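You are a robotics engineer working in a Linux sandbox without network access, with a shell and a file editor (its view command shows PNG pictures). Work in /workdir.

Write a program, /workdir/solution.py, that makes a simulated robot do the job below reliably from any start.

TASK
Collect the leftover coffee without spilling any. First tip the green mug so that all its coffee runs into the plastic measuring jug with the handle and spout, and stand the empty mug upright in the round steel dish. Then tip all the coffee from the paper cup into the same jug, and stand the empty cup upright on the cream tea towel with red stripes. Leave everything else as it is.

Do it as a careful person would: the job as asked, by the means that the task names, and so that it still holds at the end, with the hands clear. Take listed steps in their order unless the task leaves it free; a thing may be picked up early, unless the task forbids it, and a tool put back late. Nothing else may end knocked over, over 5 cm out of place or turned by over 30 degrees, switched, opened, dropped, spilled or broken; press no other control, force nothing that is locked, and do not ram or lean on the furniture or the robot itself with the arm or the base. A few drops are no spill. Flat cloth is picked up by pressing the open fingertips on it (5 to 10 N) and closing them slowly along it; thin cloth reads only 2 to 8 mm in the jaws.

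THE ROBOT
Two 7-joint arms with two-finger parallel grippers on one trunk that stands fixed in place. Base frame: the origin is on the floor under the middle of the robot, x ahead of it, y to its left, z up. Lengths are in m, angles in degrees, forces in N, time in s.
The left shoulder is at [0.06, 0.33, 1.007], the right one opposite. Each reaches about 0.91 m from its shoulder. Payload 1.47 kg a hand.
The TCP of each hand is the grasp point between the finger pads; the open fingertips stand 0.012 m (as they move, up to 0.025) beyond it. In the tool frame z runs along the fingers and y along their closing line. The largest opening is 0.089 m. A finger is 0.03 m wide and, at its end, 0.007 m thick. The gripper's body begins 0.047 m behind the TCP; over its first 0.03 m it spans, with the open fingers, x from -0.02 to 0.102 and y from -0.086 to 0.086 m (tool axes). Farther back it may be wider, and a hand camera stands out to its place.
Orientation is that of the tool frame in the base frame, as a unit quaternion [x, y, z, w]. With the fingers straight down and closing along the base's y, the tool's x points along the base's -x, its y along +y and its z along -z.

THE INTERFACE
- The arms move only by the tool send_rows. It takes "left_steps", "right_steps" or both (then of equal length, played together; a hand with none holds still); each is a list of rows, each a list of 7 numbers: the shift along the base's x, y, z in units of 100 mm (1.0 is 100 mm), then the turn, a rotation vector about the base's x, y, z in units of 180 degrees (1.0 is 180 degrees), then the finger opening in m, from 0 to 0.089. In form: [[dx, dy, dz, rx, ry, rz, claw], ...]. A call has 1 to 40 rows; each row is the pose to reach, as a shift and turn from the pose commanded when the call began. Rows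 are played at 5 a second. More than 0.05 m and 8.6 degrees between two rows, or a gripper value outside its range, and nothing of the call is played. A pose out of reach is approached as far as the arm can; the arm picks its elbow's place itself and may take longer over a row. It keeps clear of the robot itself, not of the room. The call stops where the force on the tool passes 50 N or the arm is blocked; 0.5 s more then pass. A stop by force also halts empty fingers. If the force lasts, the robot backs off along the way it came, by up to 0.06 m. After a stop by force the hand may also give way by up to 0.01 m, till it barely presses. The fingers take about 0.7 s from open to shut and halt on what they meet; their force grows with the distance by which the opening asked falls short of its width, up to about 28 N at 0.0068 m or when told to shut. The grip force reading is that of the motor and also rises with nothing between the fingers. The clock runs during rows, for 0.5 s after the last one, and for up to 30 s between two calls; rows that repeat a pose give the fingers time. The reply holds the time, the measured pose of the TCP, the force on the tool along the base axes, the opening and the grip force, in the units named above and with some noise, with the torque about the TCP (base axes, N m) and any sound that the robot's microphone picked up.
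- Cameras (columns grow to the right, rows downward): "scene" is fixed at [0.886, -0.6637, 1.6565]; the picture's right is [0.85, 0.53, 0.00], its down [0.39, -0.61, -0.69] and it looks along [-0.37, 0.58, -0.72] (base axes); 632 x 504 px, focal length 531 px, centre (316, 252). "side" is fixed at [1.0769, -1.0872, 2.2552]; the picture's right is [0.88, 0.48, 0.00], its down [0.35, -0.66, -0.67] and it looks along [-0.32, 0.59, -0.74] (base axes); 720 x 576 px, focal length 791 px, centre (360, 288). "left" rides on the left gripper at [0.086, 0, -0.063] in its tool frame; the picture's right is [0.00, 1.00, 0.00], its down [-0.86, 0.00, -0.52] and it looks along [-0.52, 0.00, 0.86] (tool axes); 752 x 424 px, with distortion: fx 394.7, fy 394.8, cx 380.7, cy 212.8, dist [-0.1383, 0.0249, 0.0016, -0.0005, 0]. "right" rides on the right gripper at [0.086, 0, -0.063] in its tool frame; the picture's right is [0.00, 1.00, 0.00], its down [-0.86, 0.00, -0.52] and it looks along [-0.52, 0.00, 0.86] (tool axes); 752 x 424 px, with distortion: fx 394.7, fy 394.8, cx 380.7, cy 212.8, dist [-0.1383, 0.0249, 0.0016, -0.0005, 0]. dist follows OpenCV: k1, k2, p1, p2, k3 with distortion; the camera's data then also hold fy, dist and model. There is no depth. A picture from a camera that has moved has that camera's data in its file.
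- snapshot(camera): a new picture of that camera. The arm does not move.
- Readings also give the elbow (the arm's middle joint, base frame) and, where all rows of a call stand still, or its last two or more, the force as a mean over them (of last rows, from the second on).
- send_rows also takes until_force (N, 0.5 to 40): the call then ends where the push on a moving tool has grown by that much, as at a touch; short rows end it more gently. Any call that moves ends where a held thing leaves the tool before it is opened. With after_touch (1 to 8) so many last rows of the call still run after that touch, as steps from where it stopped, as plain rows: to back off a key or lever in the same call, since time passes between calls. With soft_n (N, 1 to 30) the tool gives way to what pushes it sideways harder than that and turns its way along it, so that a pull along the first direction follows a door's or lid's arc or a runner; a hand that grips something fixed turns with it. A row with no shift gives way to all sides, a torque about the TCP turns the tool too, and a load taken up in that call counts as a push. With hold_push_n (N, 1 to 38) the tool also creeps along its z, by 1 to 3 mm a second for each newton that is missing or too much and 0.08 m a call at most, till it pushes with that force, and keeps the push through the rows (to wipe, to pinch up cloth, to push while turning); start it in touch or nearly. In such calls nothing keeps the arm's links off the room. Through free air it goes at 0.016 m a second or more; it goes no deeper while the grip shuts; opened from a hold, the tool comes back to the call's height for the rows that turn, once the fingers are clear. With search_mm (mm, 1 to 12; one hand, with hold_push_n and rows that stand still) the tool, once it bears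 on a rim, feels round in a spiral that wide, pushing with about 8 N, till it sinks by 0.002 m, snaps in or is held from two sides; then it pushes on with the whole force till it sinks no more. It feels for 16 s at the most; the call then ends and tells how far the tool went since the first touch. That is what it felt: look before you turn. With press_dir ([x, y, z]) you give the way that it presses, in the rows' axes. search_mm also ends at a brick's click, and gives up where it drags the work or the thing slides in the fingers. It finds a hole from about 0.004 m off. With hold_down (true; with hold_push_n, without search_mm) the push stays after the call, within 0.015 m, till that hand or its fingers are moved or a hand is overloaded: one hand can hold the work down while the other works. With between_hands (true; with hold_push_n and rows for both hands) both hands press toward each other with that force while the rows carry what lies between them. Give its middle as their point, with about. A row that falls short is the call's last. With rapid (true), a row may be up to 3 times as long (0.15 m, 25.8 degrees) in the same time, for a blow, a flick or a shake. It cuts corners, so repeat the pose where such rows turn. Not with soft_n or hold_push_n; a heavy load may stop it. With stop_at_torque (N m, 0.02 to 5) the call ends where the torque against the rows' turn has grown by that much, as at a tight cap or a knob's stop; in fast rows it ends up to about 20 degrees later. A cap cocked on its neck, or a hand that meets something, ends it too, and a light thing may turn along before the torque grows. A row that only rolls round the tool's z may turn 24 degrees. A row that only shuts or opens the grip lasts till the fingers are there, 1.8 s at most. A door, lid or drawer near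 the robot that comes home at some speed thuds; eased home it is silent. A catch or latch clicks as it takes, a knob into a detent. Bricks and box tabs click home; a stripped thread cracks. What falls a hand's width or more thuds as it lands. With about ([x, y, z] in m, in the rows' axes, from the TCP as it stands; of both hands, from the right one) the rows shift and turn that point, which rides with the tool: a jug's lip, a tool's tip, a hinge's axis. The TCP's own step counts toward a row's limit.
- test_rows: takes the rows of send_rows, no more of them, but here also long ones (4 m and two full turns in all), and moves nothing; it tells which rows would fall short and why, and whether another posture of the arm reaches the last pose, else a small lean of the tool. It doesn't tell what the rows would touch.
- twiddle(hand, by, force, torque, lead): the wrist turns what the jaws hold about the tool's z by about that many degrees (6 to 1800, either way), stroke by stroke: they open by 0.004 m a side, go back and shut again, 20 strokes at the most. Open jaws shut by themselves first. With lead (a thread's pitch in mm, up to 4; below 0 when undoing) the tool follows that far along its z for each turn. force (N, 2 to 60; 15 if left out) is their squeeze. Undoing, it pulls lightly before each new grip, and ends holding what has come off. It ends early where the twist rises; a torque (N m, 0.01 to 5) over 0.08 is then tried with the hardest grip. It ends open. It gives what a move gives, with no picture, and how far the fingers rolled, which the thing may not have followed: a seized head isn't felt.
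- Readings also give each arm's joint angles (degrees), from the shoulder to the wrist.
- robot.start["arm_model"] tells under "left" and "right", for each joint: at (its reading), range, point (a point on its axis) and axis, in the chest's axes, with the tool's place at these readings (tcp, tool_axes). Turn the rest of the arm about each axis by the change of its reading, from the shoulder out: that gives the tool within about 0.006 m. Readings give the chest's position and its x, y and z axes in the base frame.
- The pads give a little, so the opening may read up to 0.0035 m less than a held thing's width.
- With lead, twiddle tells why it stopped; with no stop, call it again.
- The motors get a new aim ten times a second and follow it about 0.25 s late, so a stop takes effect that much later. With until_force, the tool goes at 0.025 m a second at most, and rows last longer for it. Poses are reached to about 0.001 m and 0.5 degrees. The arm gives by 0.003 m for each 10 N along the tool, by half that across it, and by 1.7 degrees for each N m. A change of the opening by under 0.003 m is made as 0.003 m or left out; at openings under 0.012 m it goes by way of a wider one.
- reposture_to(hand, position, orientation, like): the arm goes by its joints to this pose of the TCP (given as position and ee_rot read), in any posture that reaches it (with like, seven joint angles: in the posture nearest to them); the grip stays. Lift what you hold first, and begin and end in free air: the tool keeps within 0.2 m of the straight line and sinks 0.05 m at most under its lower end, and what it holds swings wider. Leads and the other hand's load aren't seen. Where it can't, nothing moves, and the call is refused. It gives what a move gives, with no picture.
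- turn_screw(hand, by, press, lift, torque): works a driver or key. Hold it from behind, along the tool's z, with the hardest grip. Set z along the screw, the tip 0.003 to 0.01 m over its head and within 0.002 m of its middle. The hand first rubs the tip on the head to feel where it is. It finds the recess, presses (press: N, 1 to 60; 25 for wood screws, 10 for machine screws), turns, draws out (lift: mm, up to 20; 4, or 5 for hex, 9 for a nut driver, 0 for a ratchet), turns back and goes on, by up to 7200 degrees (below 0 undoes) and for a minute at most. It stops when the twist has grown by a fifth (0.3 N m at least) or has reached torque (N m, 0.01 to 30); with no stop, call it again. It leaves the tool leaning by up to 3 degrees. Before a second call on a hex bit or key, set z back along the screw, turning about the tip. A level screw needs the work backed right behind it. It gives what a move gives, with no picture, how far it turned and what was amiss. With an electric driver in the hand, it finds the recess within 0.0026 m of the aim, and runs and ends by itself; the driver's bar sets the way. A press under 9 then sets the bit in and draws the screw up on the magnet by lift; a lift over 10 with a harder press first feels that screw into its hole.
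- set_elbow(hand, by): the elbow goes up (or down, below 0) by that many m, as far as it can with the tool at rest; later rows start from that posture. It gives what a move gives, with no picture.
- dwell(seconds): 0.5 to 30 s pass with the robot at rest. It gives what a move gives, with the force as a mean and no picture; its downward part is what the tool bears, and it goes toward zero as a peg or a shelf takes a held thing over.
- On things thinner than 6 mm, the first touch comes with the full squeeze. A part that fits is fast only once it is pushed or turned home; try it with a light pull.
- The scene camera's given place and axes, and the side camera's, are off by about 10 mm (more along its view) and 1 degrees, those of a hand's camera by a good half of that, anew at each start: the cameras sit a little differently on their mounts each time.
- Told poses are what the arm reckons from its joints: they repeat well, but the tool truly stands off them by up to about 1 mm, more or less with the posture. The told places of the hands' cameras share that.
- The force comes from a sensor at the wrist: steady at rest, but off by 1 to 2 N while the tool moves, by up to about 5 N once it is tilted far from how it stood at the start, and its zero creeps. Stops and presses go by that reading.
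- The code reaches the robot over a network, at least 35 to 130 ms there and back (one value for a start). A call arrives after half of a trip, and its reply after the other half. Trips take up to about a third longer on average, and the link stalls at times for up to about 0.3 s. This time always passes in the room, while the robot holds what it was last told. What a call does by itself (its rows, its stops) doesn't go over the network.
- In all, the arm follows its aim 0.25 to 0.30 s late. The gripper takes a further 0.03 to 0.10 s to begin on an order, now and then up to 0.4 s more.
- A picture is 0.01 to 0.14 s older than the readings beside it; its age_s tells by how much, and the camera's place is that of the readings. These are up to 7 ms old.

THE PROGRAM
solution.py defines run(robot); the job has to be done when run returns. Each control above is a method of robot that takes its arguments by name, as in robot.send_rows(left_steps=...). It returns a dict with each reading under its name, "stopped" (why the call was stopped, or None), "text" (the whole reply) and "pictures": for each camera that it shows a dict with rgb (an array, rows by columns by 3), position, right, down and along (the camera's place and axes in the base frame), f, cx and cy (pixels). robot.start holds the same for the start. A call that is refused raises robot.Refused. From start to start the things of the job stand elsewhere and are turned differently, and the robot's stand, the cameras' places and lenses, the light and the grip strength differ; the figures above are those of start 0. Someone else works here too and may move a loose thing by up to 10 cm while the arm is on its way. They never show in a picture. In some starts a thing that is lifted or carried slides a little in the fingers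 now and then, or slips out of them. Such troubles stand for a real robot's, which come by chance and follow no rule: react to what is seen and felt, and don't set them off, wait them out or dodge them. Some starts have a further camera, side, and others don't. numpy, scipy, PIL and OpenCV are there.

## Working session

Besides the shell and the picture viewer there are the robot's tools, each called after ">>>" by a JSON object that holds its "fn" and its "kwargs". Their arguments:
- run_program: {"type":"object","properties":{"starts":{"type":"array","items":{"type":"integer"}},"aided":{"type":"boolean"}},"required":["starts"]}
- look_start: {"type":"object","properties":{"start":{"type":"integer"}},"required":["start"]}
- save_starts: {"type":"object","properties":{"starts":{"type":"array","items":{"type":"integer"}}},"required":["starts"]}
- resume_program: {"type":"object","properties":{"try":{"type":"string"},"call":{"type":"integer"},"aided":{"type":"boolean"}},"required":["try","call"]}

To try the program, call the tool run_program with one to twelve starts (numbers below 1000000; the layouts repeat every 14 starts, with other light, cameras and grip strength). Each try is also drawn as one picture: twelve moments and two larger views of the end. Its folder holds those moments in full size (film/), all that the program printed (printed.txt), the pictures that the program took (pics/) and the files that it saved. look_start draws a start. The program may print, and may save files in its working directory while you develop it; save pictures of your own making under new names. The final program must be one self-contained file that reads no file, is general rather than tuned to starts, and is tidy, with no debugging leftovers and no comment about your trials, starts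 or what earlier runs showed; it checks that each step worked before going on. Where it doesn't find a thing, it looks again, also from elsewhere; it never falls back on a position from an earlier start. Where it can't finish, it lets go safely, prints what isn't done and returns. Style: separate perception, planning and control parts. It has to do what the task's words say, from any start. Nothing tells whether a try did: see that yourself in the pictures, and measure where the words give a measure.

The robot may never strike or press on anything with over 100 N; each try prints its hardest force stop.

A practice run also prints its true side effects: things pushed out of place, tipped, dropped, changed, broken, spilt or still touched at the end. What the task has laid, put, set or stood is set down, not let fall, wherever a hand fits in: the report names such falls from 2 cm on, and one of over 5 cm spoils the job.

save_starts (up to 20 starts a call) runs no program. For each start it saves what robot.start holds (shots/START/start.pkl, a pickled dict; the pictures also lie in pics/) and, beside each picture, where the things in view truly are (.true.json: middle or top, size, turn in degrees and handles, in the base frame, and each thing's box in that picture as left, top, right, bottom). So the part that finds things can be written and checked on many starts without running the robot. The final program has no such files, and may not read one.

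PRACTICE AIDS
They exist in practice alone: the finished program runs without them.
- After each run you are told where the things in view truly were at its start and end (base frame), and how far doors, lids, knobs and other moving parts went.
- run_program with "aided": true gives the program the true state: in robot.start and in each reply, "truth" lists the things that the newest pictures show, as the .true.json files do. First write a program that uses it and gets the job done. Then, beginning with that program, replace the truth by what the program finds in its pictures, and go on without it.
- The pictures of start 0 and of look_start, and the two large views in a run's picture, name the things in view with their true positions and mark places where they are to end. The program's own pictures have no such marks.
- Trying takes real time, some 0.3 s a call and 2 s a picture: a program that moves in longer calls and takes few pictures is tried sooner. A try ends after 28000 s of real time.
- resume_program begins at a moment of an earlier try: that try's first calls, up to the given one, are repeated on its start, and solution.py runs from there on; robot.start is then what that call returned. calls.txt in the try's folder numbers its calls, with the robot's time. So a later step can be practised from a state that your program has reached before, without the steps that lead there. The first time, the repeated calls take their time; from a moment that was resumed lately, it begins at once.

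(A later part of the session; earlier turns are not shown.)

```bash
cd /workdir && sed -n 1,520p solution.py
```

```text
"""Collect leftover coffee: empty the green mug and then the paper cup into the measuring jug,
and stand the mug in the steel dish and the cup on the striped tea towel.

Parts: shapes and geometry, perception, planning, control, the job.
Lengths are in metres, angles in radians, poses are 4 x 4 matrices in the base frame.
"""
from dataclasses import dataclass, field, replace
from functools import cached_property

import cv2
import numpy as np
from scipy.optimize import least_squares
from scipy.spatial.distance import cdist
from scipy.spatial.transform import Rotation


# ======================================================================================
# Shapes and geometry
# ======================================================================================

DEG = np.pi / 180
UP = np.array([0.0, 0.0, 1.0])
RING = np.array([(np.cos(a), np.sin(a), 0) for a in np.arange(12) * 30 * DEG])
SIDES = ("left", "right")


class Trouble(Exception):
    """A step cannot be done."""


@dataclass(frozen=True, eq=False)
class Shape:
    """An open round vessel. Its frame lies in the middle of its rim, with z along its axis."""
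    name: str
    rim: float              # outer radius at the rim
    foot: float             # outer radius at the foot
    height: float
    floor: float            # height of the inner floor
    handle: tuple = ()      # middle line of the handle: (distance from the axis, depth under the rim)
    spout: float = 0.0      # how far the spout, opposite the handle, stands out
    bands: tuple = ()       # depths at which the wall changes its colour

    def radius(self, depth):
        return self.rim + (self.foot - self.rim) * np.clip(depth / self.height, 0, 1)

    def hull(self):
        """Points on the rim and the foot."""
        return np.vstack([self.rim * RING, self.foot * RING - self.height * UP])


MUG = Shape("green mug", 0.039, 0.037, 0.095, 0.007,
            handle=((0.048, 0.017), (0.058, 0.017), (0.068, 0.025), (0.072, 0.040), (0.068, 0.057),
                    (0.058, 0.070), (0.048, 0.076)))
CUP = Shape("paper cup", 0.045, 0.0305, 0.112, 0.007, bands=(0.021, 0.046, 0.065, 0.088))
JUG = Shape("measuring jug", 0.060, 0.0495, 0.145, 0.003, spout=0.012,
            handle=((0.068, 0.012), (0.078, 0.012), (0.088, 0.015), (0.094, 0.028), (0.095, 0.048),
                    (0.096, 0.068), (0.096, 0.088)))
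DISH = Shape("steel dish", 0.075, 0.058, 0.042, 0.014)

TOWEL_HALF = np.array([0.21, 0.22, 0.0])        # half the stripes' length, and half their distance
TOWEL_HEM = 0.02
TOWEL_THICKNESS = 0.002


@dataclass
class Thing:
    """A vessel that stands upright."""
    shape: Shape
    rim: np.ndarray         # middle of the rim
    yaw: float = 0.0        # direction of the handle
    fit: float = 0.0        # how well it was seen there, up to about 1


@dataclass
class Load:
    """A vessel in a hand."""
    shape: Shape
    hold: np.ndarray        # pose of the tool in the vessel's frame
    handle: float           # direction of the handle in the vessel's frame

    def pose(self, tool):
        return tool @ np.linalg.inv(self.hold)

    def points(self):
        """Points that span the vessel, in its own frame."""
        handle = [(out + 0.006) * heading(self.handle) - depth * UP for out, depth in self.shape.handle]
        return np.vstack([self.shape.hull(), *handle])


@dataclass
class Towel:
    """The part of the tea towel that lies between its stripes, which run along its x."""
    pose: np.ndarray

    def inset(self, points):
        """How far points lie inside its border."""
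        return (TOWEL_HALF - np.abs((points - place_of(self.pose)) @ self.pose[:3, :3]))[..., :2].min(-1)


@dataclass
class World:
    """What is known of the bench."""
    table: float
    things: dict = field(default_factory=dict)
    towel: Towel = None
    clutter: np.ndarray = None      # height to keep above, for each cell of the bench map

    def stand(self, shape, places):
        """Where the rim of a vessel is that stands at these places (x, y): on the bench, or in the dish."""
        rims = np.c_[places, np.full(len(places), self.table + shape.height)]
        if shape is not DISH and DISH in self.things:
            rims[:, 2] += DISH.floor * (length(places - self.things[DISH].rim[:2]) < DISH.rim - shape.foot)
        return rims

    def clutter_at(self, points):
        if self.clutter is None:
            return 0.0
        cells = np.clip((points[..., :2] - BENCH_CORNER) // MAP_CELL, 0, np.subtract(self.clutter.shape, 1)).astype(int)
        return self.clutter[cells[..., 0], cells[..., 1]]


BENCH_CORNER = np.array([0.2, -0.9])    # the part of the base's x-y plane that is mapped
BENCH_SIZE = np.array([1.0, 1.8])
MAP_CELL = 0.01


def heading(angle):
    angle = np.asarray(angle, float)
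    return np.stack([np.cos(angle), np.sin(angle), np.zeros_like(angle)], -1)


def bearing(vector):
    return np.arctan2(vector[..., 1], vector[..., 0])


def wrap(angle):
    return (angle + np.pi) % (2 * np.pi) - np.pi


def length(vector):
    return np.linalg.norm(vector, axis=-1)


def turn(rotvec):
    rotvec = np.asarray(rotvec, float)
    return Rotation.from_rotvec(rotvec.reshape(-1, 3)).as_matrix().reshape(rotvec.shape[:-1] + (3, 3))


def turn_between(start, end):
    """Rotation vector, in base axes, from one pose to another."""
    change = end[..., :3, :3] @ np.swapaxes(start[..., :3, :3], -1, -2)
    return Rotation.from_matrix(change.reshape(-1, 3, 3)).as_rotvec().reshape(change.shape[:-1])


def frame(position, rotation=np.eye(3)):
    position = np.asarray(position, float)
    pose = np.zeros(np.broadcast_shapes(position.shape[:-1], rotation.shape[:-2]) + (4, 4))
    pose[..., :3, :3], pose[..., :3, 3], pose[..., 3, 3] = rotation, position, 1
    return pose


def upright(position, yaw):
    return frame(position, turn(np.asarray(yaw, float)[..., None] * UP))


def place_of(pose):
    return pose[..., :3, 3]


def apply(pose, points):
    """Points (n, 3) given in the frame of each pose, in the base frame."""
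    return points @ np.swapaxes(pose[..., :3, :3], -1, -2) + pose[..., None, :3, 3]


def glide(start, end, shares):
    """Poses at the given shares of the straight way from start to end."""
    shift, spin = place_of(end) - place_of(start), turn_between(start, end)
    shares = np.asarray(shares)[:, None]
    return frame(place_of(start)[..., None, :] + shares * shift[..., None, :],
                 turn(shares * spin[..., None, :]) @ start[..., None, :3, :3])


def lattice(*reaches):
    """All whole-numbered points within the reaches."""
    return np.stack(np.meshgrid(*(np.arange(-n, n + 1) for n in reaches), indexing="ij"), -1).reshape(-1, len(reaches))


def in_parts(function, items, size):
    """Apply a function to a long array part by part, which spares memory."""
    return np.concatenate([function(part) for part in np.array_split(items, len(items) // size + 1)])


def even(steps):
    return np.arange(1, steps + 1) / steps


def eased(steps):
    return (1 - np.cos(np.pi * even(steps))) / 2


def at_height(points, z):
    return np.asarray(points) * [1, 1, 0] + z * UP


# ======================================================================================
# Perception
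# ======================================================================================

FLAT_CELL = 0.0015          # resolution of pictures laid flat on the bench for matching
SEARCH_STEP = 0.005
FARTHEST = 1.0              # vessels are sought up to this x, which is as far as the arms reach
LEAST_FIT = 0.42            # confirms a vessel at its last place
CLEAR_FIT = 0.50            # finds it at a new place
GOOD_FIT = 0.62             # is trusted more than any earlier sighting
SAME_PLACE = 0.015
FAR = 9.0                   # the depth of a pixel that nothing covers
MOUNT_ERROR = np.array([0.015] * 3 + [1.4 * DEG] * 3)      # how far a camera may sit off its told pose


def bench_grid(cell, z):
    """The middle of each cell of the bench map, at a height."""
    x, y = (corner + cell * (np.arange(round(size / cell)) + 0.5) for corner, size in zip(BENCH_CORNER, BENCH_SIZE))
    return np.dstack([*np.meshgrid(x, y, indexing="ij"), np.full((len(x), len(y)), z)])


def mount_change(correction):
    return frame(correction[..., :3], turn(correction[..., 3:]))


class Camera:
    """What is learnt of one camera: how it truly sits on its mount, and the colour it gives the bench."""

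    def __init__(self, name):
        self.name, self.correction, self.wood = name, np.zeros(6), None


class View:
    """One picture, with its camera's geometry and what of the robot stands in the way."""

    def __init__(self, camera, picture, arms):
        self.camera, self.rgb = camera, np.ascontiguousarray(picture["rgb"][..., :3])
        axes = np.array([picture["right"], picture["down"], picture["along"]]).T
        self.told = frame(picture["position"], Rotation.from_matrix(axes).as_matrix())
        self.focal = np.array([picture["f"], picture.get("fy", picture["f"])])
        self.centre = np.array([picture["cx"], picture["cy"]], float)
        self.distortion = np.array(picture.get("dist", np.zeros(5)), float)
        self.robot = np.vstack([arm.spheres() for arm in arms])
        self.loads = {arm.load.shape: arm.load.pose(arm.tool) for arm in arms if arm.load}
        self.pose = self.told @ mount_change(camera.correction)
        self.edge_maps = {}

    def project(self, points):
        """Pixels and depths of points."""
        local = (points - place_of(self.pose)) @ self.pose[:3, :3]
        x, y = (local[..., k] / np.maximum(local[..., 2], 1e-3) for k in (0, 1))
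        k1, k2, p1, p2, k3 = self.distortion
        if self.distortion.any():
            r2 = np.minimum(x * x + y * y, 2.5)
            gain = 1 + r2 * (k1 + r2 * (k2 + r2 * k3)) + 2 * np.clip(p1 * y + p2 * x, -0.1, 0.1)
            x, y = x * gain + p2 * r2, y * gain + p1 * r2
        return np.stack([x, y], -1) * self.focal + self.centre, local[..., 2]

    def rays(self, pixels):
        """Lines of sight in the camera's own axes."""
        matrix = np.array([[self.focal[0], 0, self.centre[0]], [0, self.focal[1], self.centre[1]], [0, 0, 1]])
        flat = cv2.undistortPointsIter(pixels.reshape(-1, 1, 2), matrix, self.distortion, None, None, (3, 30, 1e-9))
        return np.c_[flat.reshape(-1, 2), np.ones(len(flat))]

    @staticmethod
    def sample(image, pixels, level=0):
        """Values of an image, which may be a pyramid level, at pixels (n, m, 2); zero outside."""
        pixels = np.clip(pixels / 2 ** level, -9, 9999).astype(np.float32)
        return in_parts(lambda part: cv2.remap(image, part, None, cv2.INTER_LINEAR), pixels, 30000)

    def edges(self, level):
        """Edge direction as a doubled angle, with length near 1 on clear edges and 0 on plain ground."""
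        if level not in self.edge_maps:
            image = np.log(self.rgb.astype(np.float32) + 25)
            for _ in range(level):
                image = cv2.pyrDown(image)
            image = cv2.GaussianBlur(image, (0, 0), 0.7)
            image += 1.5 * (image - image.mean(2, keepdims=True))       # colour tells more than shade
            gx, gy = (cv2.Sobel(image, cv2.CV_32F, *axis, scale=1 / 8) for axis in ((1, 0), (0, 1)))
            xx, yy, xy = (gx * gx).mean(2), (gy * gy).mean(2), (gx * gy).mean(2)
            self.edge_maps[level] = np.dstack([xx - yy, 2 * xy]) / (xx + yy + 0.03 ** 2)[..., None]
        return self.edge_maps[level]

    def tints(self):
        """Red over green, green over blue, and brightness, as logarithms."""
        red, green, blue = cv2.split(np.log(cv2.GaussianBlur(self.rgb, (0, 0), 1).astype(np.float32) + 8))
        return np.dstack([red - green, green - blue, green])

    @cached_property
    def colours(self):
        """Masks of the colours that matter, judged against the bench's wood."""
        red, yellow, light = cv2.split(self.tints() - self.camera.wood)
        plain = np.abs(red - yellow) < 0.2
        masks = {"green": (red < -0.3) & (yellow > 0.1),
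                 "red": (red - yellow > 0.14) & (red < 0.6) & (light > -0.9),
                 "grey": plain & (red + yellow < -0.12),
                 "pale": plain & (red + yellow < -0.12) & (light > -0.7),
                 "wood": plain & (red + yellow >= -0.12) & (red + yellow < 0.5) & (light > -0.7)}
        return {name: mask * np.uint8(255) for name, mask in masks.items()}

    def cover(self, bodies):
        """For each pixel, the depth of the nearest of the convex bodies, each given by points."""
        nearest = np.full(self.rgb.shape[:2], FAR, np.float32)
        for pixels, depth in sorted(map(self.project, bodies), key=lambda body: -body[1].mean()):
            if depth.min() > 0.015:
                cv2.fillConvexPoly(nearest, cv2.convexHull(np.round(pixels).astype(np.int32)), float(depth.mean()))
        return nearest

    def blockers(self, things=(), but=None):
        """For each pixel, the depth beyond which the robot, its loads or the things hide the rest."""
        vessels = {thing.shape: frame(thing.rim) for thing in things} | self.loads
        return self.cover([ball[:3] + ball[3] * RING @ self.pose[:3, :3].T for ball in self.robot]
                          + [apply(pose, shape.hull()) for shape, pose in vessels.items() if shape is not but])

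    def shows(self, pixels, depth, blockers):
        return (depth > 0.02) & (depth < self.sample(blockers, pixels))

    def colour_at(self, points, colour, blockers):
        """Whether points (n, m, 3) are seen to have the colour, and whether they are seen at all."""
        pixels, depth = self.project(points)
        shown = self.shows(pixels, depth, blockers)
        return np.array([self.sample(self.colours[colour], pixels) / 255 * shown, shown])


class Eyes:
    """Takes pictures, and keeps what is learnt of the cameras."""

    def __init__(self, robot):
        self.robot = robot
        self.cameras = {name: Camera(name) for name in robot.start["pictures"]}

    def first_look(self, arms):
        return [View(self.cameras[name], picture, arms) for name, picture in self.robot.start["pictures"].items()]

    def look(self, arms):
        return [View(camera, self.robot.snapshot(camera=name)["pictures"][name], arms)
                for name, camera in self.cameras.items()]


# ---- correcting the cameras' poses by the grain of the bench

def landmarks(view, table):
    """Distinct spots of the bench: their places, lines of sight and descriptors."""
    grey, blockers = cv2.cvtColor(view.rgb, cv2.COLOR_RGB2GRAY), view.blockers()
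    places, descriptors = [], []
    for strip in np.array_split(bench_grid(FLAT_CELL, table), 4, axis=1):
        pixels, depth = view.project(strip)
        clear = cv2.erode(view.shows(pixels, depth, blockers).astype(np.uint8), np.ones((11, 11)))
        spots, found = cv2.SIFT_create(1000, contrastThreshold=0.012).detectAndCompute(view.sample(grey, pixels), clear)
        places += [strip[0, 0] + FLAT_CELL * np.array([spot.pt[1], spot.pt[0], 0]) for spot in spots]
        descriptors += list(found) if spots else []
    if len(places) < 20:
        return None
    places, descriptors = np.array(places), np.array(descriptors)
    return places[:, :2], view.rays(view.project(places)[0]), descriptors / length(descriptors)[:, None]


def common_spots(marks, other_marks, reach):
    """Lines of sight from two views to the same spots, which all lie in one plane; or None."""
    (places, rays, descriptors), (other_places, other_rays, other_descriptors) = marks, other_marks

    def partners(own):
        unlike = 1 - descriptors[own] @ other_descriptors.T + (cdist(places[own], other_places) > reach)
        best, second = np.partition(unlike, 1, axis=1)[:, :2].T
        return np.c_[own, unlike.argmin(1)][best < 0.6 * np.minimum(second, 0.4)]

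    own, partner = in_parts(partners, np.arange(len(places)), 200).T
    if len(own) < 20:
        return None
    agree = cv2.findHomography(1000 * places[own], 1000 * other_places[partner], cv2.RANSAC, 1.5)[1]
    if agree is None or agree.sum() < 18:
        return None
    keep = np.flatnonzero(agree)[::max(1, agree.sum() // 50)]
    return rays[own[keep]], other_rays[partner[keep]]


def calibrate(views, table, reach):
    """Correct the cameras so that all views agree on the bench top; returns its height.

    The table height is a first guess, and reach is how far a spot may seem to lie off with it.
    """
    cameras = list(dict.fromkeys(view.camera for view in views))
    marks = [landmarks(view, table) for view in views]
    pairs = [(i, j, spots) for i in range(len(views)) for j in range(i)
             if marks[i] and marks[j] and length(place_of(views[i].told - views[j].told)) > 0.01
             and (spots := common_spots(marks[i], marks[j], reach))]
    if not pairs:
        raise Trouble("cannot see the bench")
    seen_in = np.concatenate([np.tile([i, j], (len(spots[0]), 1)) for i, j, spots in pairs])
    rays = np.concatenate([np.stack(spots, 1) for _, _, spots in pairs])
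    told, owner = np.array([view.told for view in views]), [cameras.index(view.camera) for view in views]

    def misfit(unknowns, tolerance):
        corrections = unknowns[1:].reshape(-1, 6)
        poses = (told @ mount_change(corrections)[owner])[seen_in]
        sight = (poses[..., :3, :3] @ rays[..., None])[..., 0]
        sight *= ((unknowns[0] - poses[..., 2, 3]) / sight[..., 2])[..., None]
        hits = place_of(poses) + sight
        angles = (hits[:, 0, :2] - hits[:, 1, :2]) / length(sight).mean(1, keepdims=True) / tolerance
        return np.r_[(angles / np.sqrt(1 + length(angles)[:, None])).ravel(), (corrections / MOUNT_ERROR).ravel()]

    unknowns = np.r_[table, np.ravel([camera.correction for camera in cameras])]
    for tolerance in (0.02, 0.001):
        unknowns = least_squares(misfit, unknowns, x_scale=0.01, max_nfev=40, args=(tolerance,)).x
    for camera, correction in zip(cameras, unknowns[1:].reshape(-1, 6)):
        camera.correction = correction
    for view in views:
        view.pose = view.told @ mount_change(view.camera.correction)
    return unknowns[0]


def learn_wood(views, table):
    """Note the colour that each camera gives the bench, which is mostly bare."""
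    for view in views:
        pixels, depth = view.project(bench_grid(MAP_CELL, table))
        view.camera.wood = np.median(view.sample(view.tints(), pixels)[view.shows(pixels, depth, view.blockers())], 0)


# ---- finding vessels by their outlines

def outline(shape, poses, eye):
    """The edges that a vessel shows to an eye, as lines (poses, lines, points, 3) in the base frame."""
    local = ((eye - place_of(poses))[:, None] @ poses[:, :3, :3])[:, 0]
    cone = shape.rim + (shape.rim - shape.foot) * local[:, 2] / shape.height
    half = np.arccos(np.clip(cone / np.maximum(length(local[:, :2]), 1e-6), -1, 1))[:, None, None]
    run, level = np.linspace(0, 1, 9), np.zeros(9)
    walls = np.array([(level + sign, run * shape.height) for sign in (-1, 1)]
                     + [(sign * run, level + shape.height) for sign in (-1, 1)]
                     + [(2 * run - 1, level + depth) for depth in shape.bands])
    angles = np.concatenate([half * walls[:, 0], 0 * half + (np.arange(4)[:, None] + run) * np.pi / 2], 1)
    depths = np.concatenate([walls[:, 1] * (np.abs(np.cos(half)) < 1), np.zeros((len(poses), 4, 9))], 1)
    points = shape.radius(depths)[..., None] * heading(bearing(local)[:, None, None] + angles) - depths[..., None] * UP
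    return apply(poses, points.reshape(len(poses), -1, 3)).reshape(points.shape)


def edge_support(view, lines, blockers, step):
    """For each set of lines: how well the picture's edges run along them, and how much of them is in view.

    The edges are taken as coarse as it suits a search in such steps.
    """
    pixels, depth = view.project(lines)
    stride = step * view.focal[0] / max(np.median(length(lines[:, 0, 0] - place_of(view.pose))), 0.05)
    level = int(np.clip(np.ceil(np.log2(stride / 2.6)), 0, 4))
    run = np.diff(pixels, axis=2).reshape(len(lines), -1, 2)
    middle = ((pixels[:, :, 1:] + pixels[:, :, :-1]) / 2).reshape(run.shape)
    size = length(run) + 1e-6
    shown = view.shows(middle, depth[:, :, 1:].reshape(size.shape), blockers)
    edge = view.sample(view.edges(level), middle, level)
    along = (edge[..., 0] * (run[..., 1] ** 2 - run[..., 0] ** 2) - edge[..., 1] * 2 * run[..., 0] * run[..., 1]) / size
    return np.array([(along * shown).sum(1), (size * shown).sum(1)]) / size.sum(1)


def outline_score(shape, poses, sights, step):
    """How well the vessel fits the pictures at each pose, from about 0 by chance to 1."""
    def score(part):
        fit, shown = sum(edge_support(view, outline(shape, part, place_of(view.pose)), blockers, step)
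                         for view, blockers in sights)
        return fit / (shown + 0.3)

    return in_parts(score, poses, 500)


def climb(score, start, steps):
    """Improve a guess on ever finer lattices; returns it with its score."""
    for step in steps:
        tries = start + step * lattice(*[2] * len(start))
        scores = score(tries, step)
        start = tries[scores.argmax()]
    return start, scores.max()


def search(score, guesses, steps):
    """Improve the four best guesses that lie apart; returns the winner with its score."""
    scores, found = in_parts(lambda part: score(part, steps[0]), guesses, 5000), []
    for _ in range(4):
        start = guesses[scores.argmax()]
        scores = np.where(length(guesses - start) < 3.5 * steps[0], -1, scores)
        found.append(climb(score, start, steps[1:]))
    return max(found, key=lambda result: result[1])


def colour_share(shape, rims, sights):
    """How much of a vessel standing at each place would have its colour: a green wall, or a plain inside."""
    found = np.zeros((2, len(rims)))
    for view, blockers in sights:
        if shape is MUG:
            toward = place_of(view.pose) - rims
            wall = shape.rim * heading(bearing(toward)[:, None] + [-0.6, 0, 0.6]) - shape.height / 2 * UP
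            sideways = length(toward[:, :2]) / length(toward)
            found += view.colour_at(rims[:, None] + wall, "green", blockers).sum(2) * sideways
        else:
            mouth = rims[:, None] + 0.5 * shape.rim * RING[::3]
            found += view.colour_at(mouth, "grey" if shape is CUP else "pale", blockers).sum(2)
    return found[0] / (found[1] + 0.5)


def handle_direction(thing, sights):
    """Where the handle points: where its colour shows beside the body, or its edges. In doubt it has stayed."""
    colour, by_colour, by_edges = ("green", 1.0, 0.0) if thing.shape is MUG else ("pale", 0.15, 6.0)
    yaws = np.arange(-180, 180, 3) * DEG
    out, depth = np.transpose(thing.shape.handle)
    handles = thing.rim + out[:, None] * heading(yaws)[:, None] - depth[:, None] * UP
    flanks = np.stack([handles + aside * heading(yaws + np.pi / 2)[:, None] for aside in (-0.008, 0.008)], 1)
    score = 3.0 * np.exp(-(wrap(yaws - thing.yaw) / (8 * DEG)) ** 2) * (thing.fit > 0)
    for view, blockers in sights:
        body = view.cover([thing.rim + thing.shape.hull() * [1.15, 1.15, 1]])
        own, wood = (view.colour_at(handles, name, blockers * (body == FAR))[0].sum(1) for name in (colour, "wood"))
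        fit, shown = edge_support(view, flanks, np.minimum(blockers, body), 0.002)
        score += by_colour * own - wood + by_edges * (fit - 0.2 * shown)
    return yaws[sum(np.roll(score, k) * (3 - abs(k)) for k in range(-2, 3)).argmax()]


def locate(shape, views, world, anywhere=False):
    """The vessel where it stands now, or None. It is sought near its last place, or else anywhere."""
    last = world.things.get(shape)
    others = [thing for thing in world.things.values() if thing is not last]
```

```bash
cd /workdir && sed -n 520,1000p solution.py
```

```text
    others = [thing for thing in world.things.values() if thing is not last]
    sights = [(view, view.blockers([thing for thing in others if thing.shape is not DISH], shape)) for view in views]

    def near_last(places, distance):
        return length(places - last.rim[:2]) < distance if last else False

    def score(places, step):
        return outline_score(shape, frame(world.stand(shape, places)), sights, step) + 0.06 * near_last(places, 0.008)

    if last and not anywhere:
        places = last.rim[:2] + SEARCH_STEP * lattice(26, 26)
    else:
        places = bench_grid(SEARCH_STEP, 0)[..., :2].reshape(-1, 2)
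        places = places[places[:, 0] < FARTHEST]
    for other in others:
        if {shape, other.shape} != {MUG, DISH}:
            places = places[length(places - other.rim[:2]) > shape.foot + other.shape.foot]
    places = places[(colour_share(shape, world.stand(shape, places), sights) > 0.33) | near_last(places, SAME_PLACE)]
    if not len(places):
        return None
    place, fit = search(score, places, (SEARCH_STEP, 0.002, 0.0007))
    if fit < (LEAST_FIT if near_last(place, SAME_PLACE) else CLEAR_FIT):
        return None
    if near_last(place, SAME_PLACE) and fit < min(last.fit, GOOD_FIT):
        return last
    thing = replace(last or Thing(shape, None), rim=world.stand(shape, place[None])[0])
    return replace(thing, fit=fit, yaw=handle_direction(thing, sights) if shape.handle else 0.0)


def locate_in_hand(load, tool, width, views, world):
    """The load as it lies in the fingers now, or None. It can slide on the pads and turn between them."""
    sights = [(view, view.blockers(world.things.values(), load.shape)) for view in views]

    def holds(slips):
        """Slips are shifts along the vessel's axes and a turn about the closing line, as an arc."""
        return frame(place_of(load.hold) + slips[..., :3], turn(slips[..., 3:] / 0.05 * [0, 1, 0]) @ load.hold[:3, :3])

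    def score(slips, step):
        poses = tool @ np.linalg.inv(holds(slips))
        unsqueezed = 2 * load.shape.radius(-load.hold[2, 3] - slips[:, 2] - 0.01)
        poses[:, :3, 1] *= np.minimum(width / unsqueezed, 1)[:, None]
        return outline_score(load.shape, poses, sights, step) - 3 * length(slips)

    for step, least_fit in ((0.003, LEAST_FIT), (0.006, 0.28)):
        slip, fit = search(score, step * lattice(6, 0, 8, 6), (step, step / 2.5, 0.0005))
        if fit > least_fit:
            return replace(load, hold=holds(slip))
    return None


def is_running(load, tool, lip, view):
    """Whether the hand's own camera sees coffee on the inner wall at the lip, as a dark streak."""
    depths = np.linspace(0.008, 0.028, 9)[:, None]
    around = lip * np.array([0.0, 1.0])[:, None, None] + np.linspace(-8, 8, 3)[:, None] * DEG
    wall = 0.85 * load.shape.radius(depths) * heading(around) - depths * UP
    pixels, _ = view.project(apply(load.pose(tool), wall.reshape(2, -1, 3)))
    clean, wet = np.median(view.sample(view.tints(), pixels), 1)
    return wet[2] < clean[2] - 0.8


# ---- the towel and the rest of the bench

def locate_towel(views, world):
    """The towel, by its two bands of red stripes, or None."""
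    cell = MAP_CELL / 4
    grid = bench_grid(cell, world.table)
    red, seen = sum(view.colour_at(grid, "red", view.blockers(world.things.values())) for view in views)
    evidence = cv2.GaussianBlur(((red - 0.2 * seen) / (seen + 0.1)).astype(np.float32), (0, 0), 3)
    bands = TOWEL_HALF * [(along, across, 0) for across in (-1, 1) for along in np.linspace(-1, 1, 22)]

    def pose(guess):
        """A guess is x, y and the direction of the stripes, as an arc."""
        return upright(at_height(guess, world.table + TOWEL_THICKNESS), guess[..., 2] / 0.2)

    def score(guesses, _=None):
        cells = (apply(pose(guesses), bands)[..., :2] - BENCH_CORNER) / cell - 0.5
        redness = View.sample(evidence, cells[..., ::-1]).reshape(len(guesses), 2, -1).mean(2)
        return redness.mean(1) + redness.min(1)

    guesses = [*(BENCH_CORNER + BENCH_SIZE / 2), 0] + 0.02 * lattice(20, 35, 16)
    best, fit = search(score, guesses, (0.02, 0.01, 0.005, 0.002))
    if fit < 0.45:
        return None
    if world.towel:
        last = [*world.towel.pose[:2, 3], 0.2 * bearing(world.towel.pose[:3, 0])]
        if score(np.array([last])) > 0.85 * fit:
            return world.towel
    return Towel(pose(best))


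def map_clutter(views, world):
    """For each cell of the bench, the height above which some camera sees past to bare wood or the towel."""
    ground = bench_grid(MAP_CELL, world.table)
    levels = np.arange(0, 0.2, 0.015)
    free = np.zeros((len(levels), *ground.shape[:2]), bool)
    for view in views:
        eye, blockers = place_of(view.pose), view.blockers(world.things.values())
        for k, level in enumerate(levels):
            behind = eye + (ground + level * UP - eye) / (1 - level / (eye[2] - world.table))
            wood, shown = view.colour_at(behind, "wood", blockers)
            free[k] |= np.maximum(wood, shown * (world.towel.inset(behind) > -TOWEL_HEM)) > 0.5
    heights = np.where(free.any(0), levels[free.argmax(0)], levels[-1]).astype(np.float32)
    for thing in world.things.values():
        heights[length((ground - thing.rim)[..., :2]) < thing.shape.rim + 0.04] = 0
    return cv2.dilate(cv2.medianBlur(heights, 3), np.ones((5, 5)))


# ======================================================================================
# Planning
# ======================================================================================

@dataclass(frozen=True)
class Grip:
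    """How a vessel is taken from the side, with the hand's camera on top."""
    pitch: float            # of the fingers, under the level
    depth: float            # of the TCP under the rim
    short: float            # of the TCP before the axis
    standoff: float         # the last, straight part of the approach
    slant: float            # between approach and pouring direction; keeps the lower finger high
    squeeze: float          # by how much the fingers are asked to close past its wall
    soft: bool              # it gives way before a touch can be felt

    def hold(self):
        return frame([-self.short, 0, -self.depth], pitched(self.pitch))


GRIPS = {MUG: Grip(45 * DEG, 0.022, 0.003, 0.07, 50 * DEG, 0.017, False),
         CUP: Grip(15 * DEG, 0.050, 0.007, 0.08, 70 * DEG, 0.009, True)}

FREE_HEIGHT = 0.26          # of the TCP over the table, where a hand may change its posture
CARRY_GAP = 0.03            # between a carried vessel and the jug's rim
POUR_GAP = 0.015            # between the jug's rim and whatever is lowest while pouring
LIP_BEFORE = 0.010          # the lip stays this far before the jug's axis, as the stream runs forward
FULL_TILT = 110 * DEG
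TOWEL_MARGIN = 0.09         # between the cup's axis and the towel's edges and stripes
IMPOSSIBLE = 1000.0

CAMERA_IN_TOOL = frame([0.086, 0, -0.063], np.array([[0, -0.856, -0.517], [1, 0, 0], [0, -0.517, 0.856]]))

# The hand as spheres: x, y, z in the tool frame, and radius.
HAND = np.array(
    [(0, 0, -0.066, 0.020), (0, 0, -0.105, 0.034), (0, 0, -0.135, 0.040), (0, 0, -0.162, 0.052),
     (0, 0, -0.205, 0.044), (0, 0, -0.250, 0.046), (0.092, 0, -0.074, 0.022), (0.062, 0, -0.105, 0.012),
     (-0.042, 0, -0.092, 0.022), (-0.042, 0, -0.112, 0.022)]
    + [(x, sign * y, z, r) for sign in (1, -1) for x, y, z, r in
       [(0, 0.032, -0.066, 0.020), (0, 0.025, -0.100, 0.030), (0, 0.072, -0.070, 0.016),
        (0, 0.056, -0.042, 0.017), (0.008, 0.049, -0.018, 0.009), (-0.008, 0.049, -0.018, 0.009),
        (0.008, 0.047, 0.005, 0.008), (-0.008, 0.047, 0.005, 0.008)]])

# The arm as spheres: from joint, to joint, share of the way, joint whose axis gives a sideways
# offset, that offset, and radius. The first UPPER_ARM of them lie before the forearm.
LINKS = ((1, 3, 0.0, 1, 0.0, 0.065), (1, 3, 0.0, 1, 0.06, 0.06), (1, 3, 0.35, 1, 0.02, 0.06),
         (1, 3, 0.65, 1, 0.0, 0.055), (1, 3, 1.0, 3, 0.05, 0.06), (1, 3, 1.0, 3, -0.05, 0.06),
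         (3, 5, 0.3, 3, 0.0, 0.07), (3, 5, 0.55, 5, -0.01, 0.055), (3, 5, 0.78, 5, -0.06, 0.04),
         (3, 5, 1.0, 5, -0.075, 0.042), (3, 5, 1.0, 5, -0.01, 0.05))
UPPER_ARM = 4

# The robot's stand as spheres in the chest's axes: the two columns and the mast.
STAND = np.array([(0.06, y, z, 0.06) for y in (0.33, -0.33) for z in (-0.22, -0.14, -0.07)]
                 + [(-0.107, 0, z, 0.045) for z in np.arange(-0.22, 0.7, 0.07)])


def pitched(pitch):
    """Tool axes for fingers that point along x and down by the pitch, with the camera on top."""
    sin, cos = np.sin(pitch), np.cos(pitch)
    return np.array([[sin, 0, cos], [0, -1, 0], [cos, 0, -sin]])


def backed_off(tool, distance):
    return tool @ frame([0, 0, -distance])


def raised_to(tool, z):
    return frame(at_height(place_of(tool), z), tool[..., :3, :3])


def opening_for(load):
    return 2 * load.shape.radius(-load.hold[2, 3]) - GRIPS[load.shape].squeeze


def hand_bottom(tool):
    return (apply(tool, HAND[:, :3])[..., 2] - HAND[:, 3]).min(-1)


def standing(load, spot, yaw):
    """Pose of the vessel with its foot on the spot, leaving room for its handle and for the hand under it."""
    aside = 0.005 * bool(load.shape.handle) * heading(yaw + load.handle)
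    return upright(spot - aside + max(load.shape.height, 0.008 - hand_bottom(load.hold)) * UP, yaw)


def carry_path(start, end, shoulder, shares):
    """Poses of an upright vessel between two poses; it turns the way that does not wind up the wrist."""
    yaws = [bearing(pose[..., :3, 0]) for pose in (start, end)]
    out = [bearing(place_of(pose) - shoulder) for pose in (start, end)]
    spin = wrap(out[1] - out[0]) + wrap(yaws[1] - out[1]) - wrap(yaws[0] - out[0])
    shift = place_of(end) - place_of(start)
    return upright(place_of(start)[..., None, :] + shares[:, None] * shift[..., None, :],
                   yaws[0][..., None] + shares * spin[..., None])


def pour_path(load, jug, direction, slant, tilts):
    """Poses of a vessel that tips toward the direction, with its lip over the jug's middle.

    At each tilt it is as low as it can be with the vessel and the hand above the jug's rim.
    """
    lip = load.shape.rim * heading(slant)
    tipped = frame(np.zeros(3), turn(np.outer(tilts, heading(slant + np.pi / 2)))) @ frame(-lip)
    lowest = np.minimum(apply(tipped, load.points())[..., 2].min(-1), hand_bottom(tipped @ load.hold))
    gap = np.interp(tilts, [0, 30 * DEG], [CARRY_GAP, POUR_GAP])
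    aim = upright(jug.rim - LIP_BEFORE * heading(direction), direction - slant)
    return aim @ frame(np.outer(gap - lowest, UP)) @ tipped


def distance_to(thing, points):
    """Distance of points from a standing vessel, taken as solid."""
    shape, offset = thing.shape, points - thing.rim
    over = offset[..., 2]
    aside = length(offset[..., :2]) - shape.radius(-over)
    if shape.handle:
        way, reach = heading(thing.yaw)[:2], max(out for out, _ in shape.handle)
        along = np.clip(offset[..., :2] @ way, 0.01 - shape.rim - shape.spout, reach)
        aside = np.minimum(aside, length(offset[..., :2] - along[..., None] * way) - 0.01)
    return np.hypot(np.maximum(aside, 0), np.maximum(over, 0)) + np.minimum(np.maximum(aside, over), 0)


def crowding(margin, least, wanted):
    """Cost of a margin: nothing above the wanted one, prohibitive under the least."""
    return 4 * (np.maximum(wanted - margin, 0) / (wanted - least)) ** 2 + IMPOSSIBLE * (margin < least)


class Kinematics:
    """One arm's model. Every method works on a batch of postures."""

    def __init__(self, start, side):
        model = start["arm_model"][side]
        chest = frame(start["chest position"], np.array(start["chest axes"]).T)
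        self.reference = np.radians(model["at"])
        self.low, self.high = np.radians(model["range"]).T
        self.points = apply(chest, np.array(model["point"]))
        axes = np.array(model["axis"]) @ chest[:3, :3].T
        self.axes = axes / length(axes)[:, None]
        self.tool = chest @ frame(model["tcp"], Rotation.from_matrix(np.array(model["tool_axes"]).T).as_matrix())
        self.shoulder = self.points[0]
        self.stand = np.c_[apply(chest, STAND[:, :3]), STAND[:, 3]]

    def forward(self, joints):
        """The tool's pose, and a point on and the direction of each joint's axis."""
        turns = turn((joints - self.reference)[..., None] * self.axes)
        rotation, shift = np.eye(3), np.zeros((len(joints), 3))
        points, axes = np.zeros((2, len(joints), 7, 3))
        for k in range(7):
            points[:, k], axes[:, k] = rotation @ self.points[k] + shift, rotation @ self.axes[k]
            rotation = rotation @ turns[:, k]
            shift = points[:, k] - rotation @ self.points[k]
        return frame(shift, rotation) @ self.tool, points, axes

    def approach(self, joints, goal, rounds, relax=False):
        """Reach the goal with the least joint motion, as the arm itself does; relax also lifts the elbow.

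        Returns the joints, the remaining error and the distance from a singular posture.
        """
        for k in range(rounds):
            tool, points, axes = self.forward(joints)
            error = np.c_[place_of(goal) - place_of(tool), 0.3 * turn_between(tool, goal)]
            effect = np.concatenate([np.cross(axes, place_of(tool)[:, None] - points), 0.3 * axes], 2)
            square = effect.swapaxes(1, 2) @ effect
            wish = -joints * [0, 0, 0.3, 0, 0.03, 0, 0.03] * (relax and k < rounds - 8)
            rest = error[..., None] - effect.swapaxes(1, 2) @ wish[..., None]
            step = wish + (effect @ np.linalg.solve(square + 1e-5 * np.eye(6), rest))[..., 0]
            step /= np.maximum(1, np.abs(step).max(1, keepdims=True) / 0.35)
            joints = np.clip(joints + step, self.low, self.high)
        return joints, length(error), np.sqrt(np.abs(np.linalg.eigvalsh(square)[:, 0]))

    def postures(self, goals):
        """Elbow-up postures for the goals, with the wrist bent either way: goal numbers and joints."""
        wrists = [(j5, j6, j7) for j5 in (-1.3, 0, 1.3) for j6 in (-0.7, 1.2) for j7 in (-1.8, 0, 1.8)]
        which = np.repeat(np.arange(len(goals)), len(wrists))
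        seeds = np.tile([(0, 0.1, 0, 2.0, *wrist) for wrist in wrists], (len(goals), 1))
        seeds[:, 0] = bearing(place_of(backed_off(goals, 0.25)) - self.shoulder)[which] * self.axes[0, 2]
        joints, error, _ = self.approach(seeds, goals[which], 45, relax=True)
        good = np.flatnonzero((error < 1e-3) & (np.abs(joints[:, 2]) < 1.2))
        good = good[np.unique(np.c_[which[good], np.round(joints[good, 4:] / 0.5)], axis=0, return_index=True)[1]]
        return which[good], joints[good]

    def spheres(self, joints):
        """The arm and the hand as spheres (x, y, z, radius)."""
        tool, points, axes = self.forward(joints)
        links = [points[:, a] + share * (points[:, b] - points[:, a]) + offset * axes[:, axis]
                 for a, b, share, axis, offset, _ in LINKS]
        centres = np.concatenate([np.stack(links, 1), apply(tool, HAND[:, :3])], 1)
        radii = np.r_[[link[-1] for link in LINKS], HAND[:, 3]]
        return np.dstack([centres, np.broadcast_to(radii, centres.shape[:2])])


@dataclass
class Options:
    """Candidate plans: where each leaves the arm and the vessel, its cost, and its first decision."""
    joints: np.ndarray
    vessel: np.ndarray
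    handle: np.ndarray
    cost: np.ndarray
    choice: list

    def take(self, index):
        return Options(self.joints[index], self.vessel[index], self.handle[index], self.cost[index],
                       [self.choice[k] for k in index])

    def best(self, count, step):
        """The cheapest plans that leave the arm in clearly different postures."""
        cost, chosen = self.cost, []
        while len(chosen) < count and cost.min() < IMPOSSIBLE:
            chosen.append(cost.argmin())
            cost = np.where(length(self.joints - self.joints[chosen[-1]]) < 25 * DEG, IMPOSSIBLE, cost)
        if not chosen:
            raise Trouble(f"no clear way to {step}")
        return self.take(chosen)

    def branch(self, choices):
        """Every plan combined with every choice; also returns the number of the choice in each."""
        parent, which = np.divmod(np.arange(len(self.cost) * len(choices)), len(choices))
        options = self.take(parent)
        options.choice = [choices[k] if made is None else made for made, k in zip(options.choice, which)]
        return options, which


class Planner:
    """Chooses one arm's next move by simulating many ways of doing it and the steps that follow."""

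    def __init__(self, kinematics, joints, world, other_arm):
        self.kinematics, self.joints, self.world = kinematics, joints, world
        self.fixed = np.vstack([kinematics.stand, other_arm[other_arm[:, 3] > 0.015]])

    # ---- costs

    def clearance_cost(self, joints, touched=(), carried=None):
        """Cost of coming near anything but the touched shapes, for postures (plans, steps, 7)."""
        spheres = self.kinematics.spheres(joints.reshape(-1, 7)).reshape(*joints.shape[:2], -1, 4)
        upper, moving = spheres[:, :, :UPPER_ARM], spheres[:, :, UPPER_ARM:]
        over_table = moving[..., 2] - moving[..., 3] - self.world.table
        cost = crowding(over_table.min((1, 2)), 0.003, 0.03)
        cost += 200 * np.clip((self.world.clutter_at(moving[..., :3]) - over_table).max((1, 2)), 0, 0.06)
        big = moving[:, :, moving[0, 0, :, 3] > 0.015]
        gaps = [length(big[..., :3] - ball[:3]) - big[..., 3] - ball[3] for ball in self.fixed]
        cost += crowding(np.min(gaps, (0, 2, 3)), 0.015, 0.06)
        hand = big[:, :, len(LINKS) - UPPER_ARM:, None]
        own = length(hand[..., :3] - upper[:, :, None, :, :3]) - hand[..., 3] - upper[:, :, None, :, 3]
        cost += crowding(own.min((1, 2, 3)), 0.01, 0.04)
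        if carried is not None:
            moving = np.concatenate([moving, np.pad(carried, [(0, 0)] * 3 + [(0, 1)])], 2)
        for shape, thing in self.world.things.items():
            if shape not in touched:
                cost += crowding((distance_to(thing, moving[..., :3]) - moving[..., 3]).min((1, 2)), 0.005, 0.03)
        return cost

    def follow(self, joints, tools, touched=(), carried=None):
        """Let the arm follow tool paths (plans, steps, 4, 4): its last posture and the cost."""
        track, errors, freedom = [joints], [], []
        for step in range(tools.shape[1]):
            joints, error, free = self.kinematics.approach(joints, tools[:, step], 4)
            track.append(joints), errors.append(error), freedom.append(free)
        track = np.stack(track, 1)
        to_stop = np.minimum(track - self.kinematics.low, self.kinematics.high - track)[:, 1:].min((1, 2))
        cost = (IMPOSSIBLE * (np.max(errors, 0) > 0.002) + crowding(to_stop, 3 * DEG, 20 * DEG)
                + crowding(np.min(freedom, 0), 0.012, 0.06) + 0.1 * length(np.diff(track, axis=1)).sum(1)
                + (np.maximum(np.abs(track[:, 1:, 2]).max(1) - 30 * DEG, 0) / (40 * DEG)) ** 2
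                + (np.maximum(-track[:, 1:, 1].min(1) - 45 * DEG, 0) / (20 * DEG)) ** 2)

        def nearness(plans):
            return self.clearance_cost(track[plans, 1:], touched, None if carried is None else carried[plans])

        possible = np.flatnonzero(cost < IMPOSSIBLE)
        if len(possible):
            cost[possible] += in_parts(nearness, possible, 50)
        return joints, cost

    def follow_loaded(self, options, load, vessels, touched=()):
        """The same for paths of a held vessel."""
        turned = vessels @ upright(np.zeros(3), options.handle - load.handle)[:, None]
        return self.follow(options.joints, vessels @ load.hold, (load.shape, *touched), apply(turned, load.points()))

    def swing_cost(self, joints):
        """Cost of going straight by the joints from the present posture to the given ones."""
        track = self.joints + even(10)[:, None] * (joints - self.joints)[:, None]
        return self.clearance_cost(track) + 0.03 * length(joints - self.joints)

    # ---- stages; each adds one step of the job to the candidate plans

    def grasps(self, thing):
        grip, shape = GRIPS[thing.shape], thing.shape
        # The handle has to point toward the hand or away from it, clear of the fingers.
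        aside = np.array([*range(-48, 49, 12), *range(156, 205, 12)] if shape.handle else range(0, 360, 10)) * DEG
        vessels = upright(thing.rim, thing.yaw - aside)
        ready = backed_off(vessels @ grip.hold(), grip.standoff)
        hover = raised_to(ready, self.world.table + FREE_HEIGHT)
        which, joints = self.kinematics.postures(hover)
        if not len(which):
            raise Trouble(f"the {shape.name} is out of reach")
        vessels, ready, hover, aside = vessels[which], ready[which], hover[which], aside[which]
        options = Options(joints, raised_to(vessels, self.carry_height(shape)), aside, self.swing_cost(joints),
                          [(bearing(vessel[:3, 0]), posture) for vessel, posture in zip(vessels, joints)])
        down = np.concatenate([glide(hover, ready, even(4)), glide(ready, vessels @ grip.hold(), even(3))], 1)
        options.joints, cost = self.follow(joints, down, (shape,))
        options.cost += cost + bool(shape.handle) * np.sin(aside) ** 4
        options.joints, cost = self.follow(options.joints, glide(vessels, options.vessel, even(4)) @ grip.hold(),
                                           (shape,))
        options.cost += cost
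        return options.best(12, f"take the {shape.name}")

    def pours(self, options, load):
        slant = GRIPS[load.shape].slant
        choices = [(direction, side * slant) for direction in np.arange(0, 360, 15) * DEG for side in (1, -1)]
        tilts = np.linspace(0, FULL_TILT, 12)
        paths = np.array([pour_path(load, self.world.things[JUG], *choice, tilts) for choice in choices])
        options, which = options.branch(choices)
        paths, slants = paths[which], np.array(choices)[which, 1]
        carry = carry_path(options.vessel, paths[:, 0], self.kinematics.shoulder, even(12))
        options.joints, cost = self.follow_loaded(options, load, carry)
        options.cost += cost + self.follow_loaded(options, load, paths, (JUG,))[1]
        if load.shape.handle:       # a handle near the lip would catch drips
            options.cost += 6 * np.maximum(np.cos(options.handle - slants), 0) ** 2
        options.vessel = paths[:, 0]
        return options.best(6, f"pour from the {load.shape.name}")

    def set_downs(self, options, load, spots, support):
        choices = [(yaw, spot) for yaw in np.arange(0, 360, 15) * DEG for spot, _ in spots]
        options, which = options.branch(choices)
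        down = np.array([standing(load, spot, yaw) for yaw, spot in choices])[which]
        over = raised_to(down, self.carry_height(load.shape))
        carry = carry_path(options.vessel, over, self.kinematics.shoulder, even(12))
        options.joints, cost = self.follow_loaded(options, load, np.concatenate([carry, glide(over, down, even(4))], 1),
                                                  support)
        away = backed_off(down @ load.hold, GRIPS[load.shape].standoff)
        leave = np.concatenate([glide(down @ load.hold, away, even(2)),
                                glide(away, raised_to(away, self.world.table + FREE_HEIGHT), even(3))], 1)
        options.cost += cost + self.follow(options.joints, leave, (load.shape,))[1]
        options.cost += np.array([cost for _, cost in spots])[which % len(spots)]
        return options.best(1, f"set the {load.shape.name} down")

    def carry_height(self, shape):
        return self.world.table + JUG.height + CARRY_GAP + shape.height

    def destination(self, shape):
        """Spots where the vessel's foot is to stand, each with a cost, and the shapes it may touch there."""
        if shape is MUG:
            return [(at_height(self.world.things[DISH].rim, self.world.table + DISH.floor), 0.0)], (DISH,)
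        towel = self.world.towel.pose
        spots = apply(towel, lattice(2, 2, 0) / 2 * (TOWEL_HALF - TOWEL_MARGIN))
        spots = spots[np.argsort(length(spots - self.kinematics.shoulder))[:15]]
        return [(spot, 8 * length(spot - place_of(towel))) for spot in spots], ()

    def spare_spots(self, origin):
        """The same for putting a vessel back on the bare bench, where it came from or next to it."""
        spots = origin + 0.03 * lattice(1, 3, 0)
        return [(spot, 50 * length(spot - origin)) for spot in spots if not self.world.clutter_at(spot)], ()

    def raised(self, load, tool):
        """The pose of the held vessel once it is upright at the height at which it is carried."""
        pose = load.pose(tool)
        return upright(at_height(place_of(pose), self.carry_height(load.shape)), bearing(pose[:3, 0]))

    def holding(self, load, tool):
        """The present state as the only candidate, with the vessel raised to be carried."""
        vessel = self.raised(load, tool)
        joints = self.follow(self.joints[None], glide(tool, vessel @ load.hold, even(4))[None])[0]
        return Options(joints, vessel[None], np.array([load.handle]), np.zeros(1), [None])

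    # ---- decisions

    def choose_grasp(self, thing, full):
        """The direction to approach from, and the posture to begin in."""
        load = Load(thing.shape, GRIPS[thing.shape].hold(), 0.0)
        options = self.grasps(thing)
        if full:
            options = self.pours(options, load)
        return self.set_downs(options, load, *self.destination(thing.shape)).choice[0]

    def choose_pour(self, load, tool):
        """The direction to pour in, and where the lip lies on the vessel."""
        options = self.pours(self.holding(load, tool), load)
        return self.set_downs(options, load, *self.destination(load.shape)).choice[0]
```

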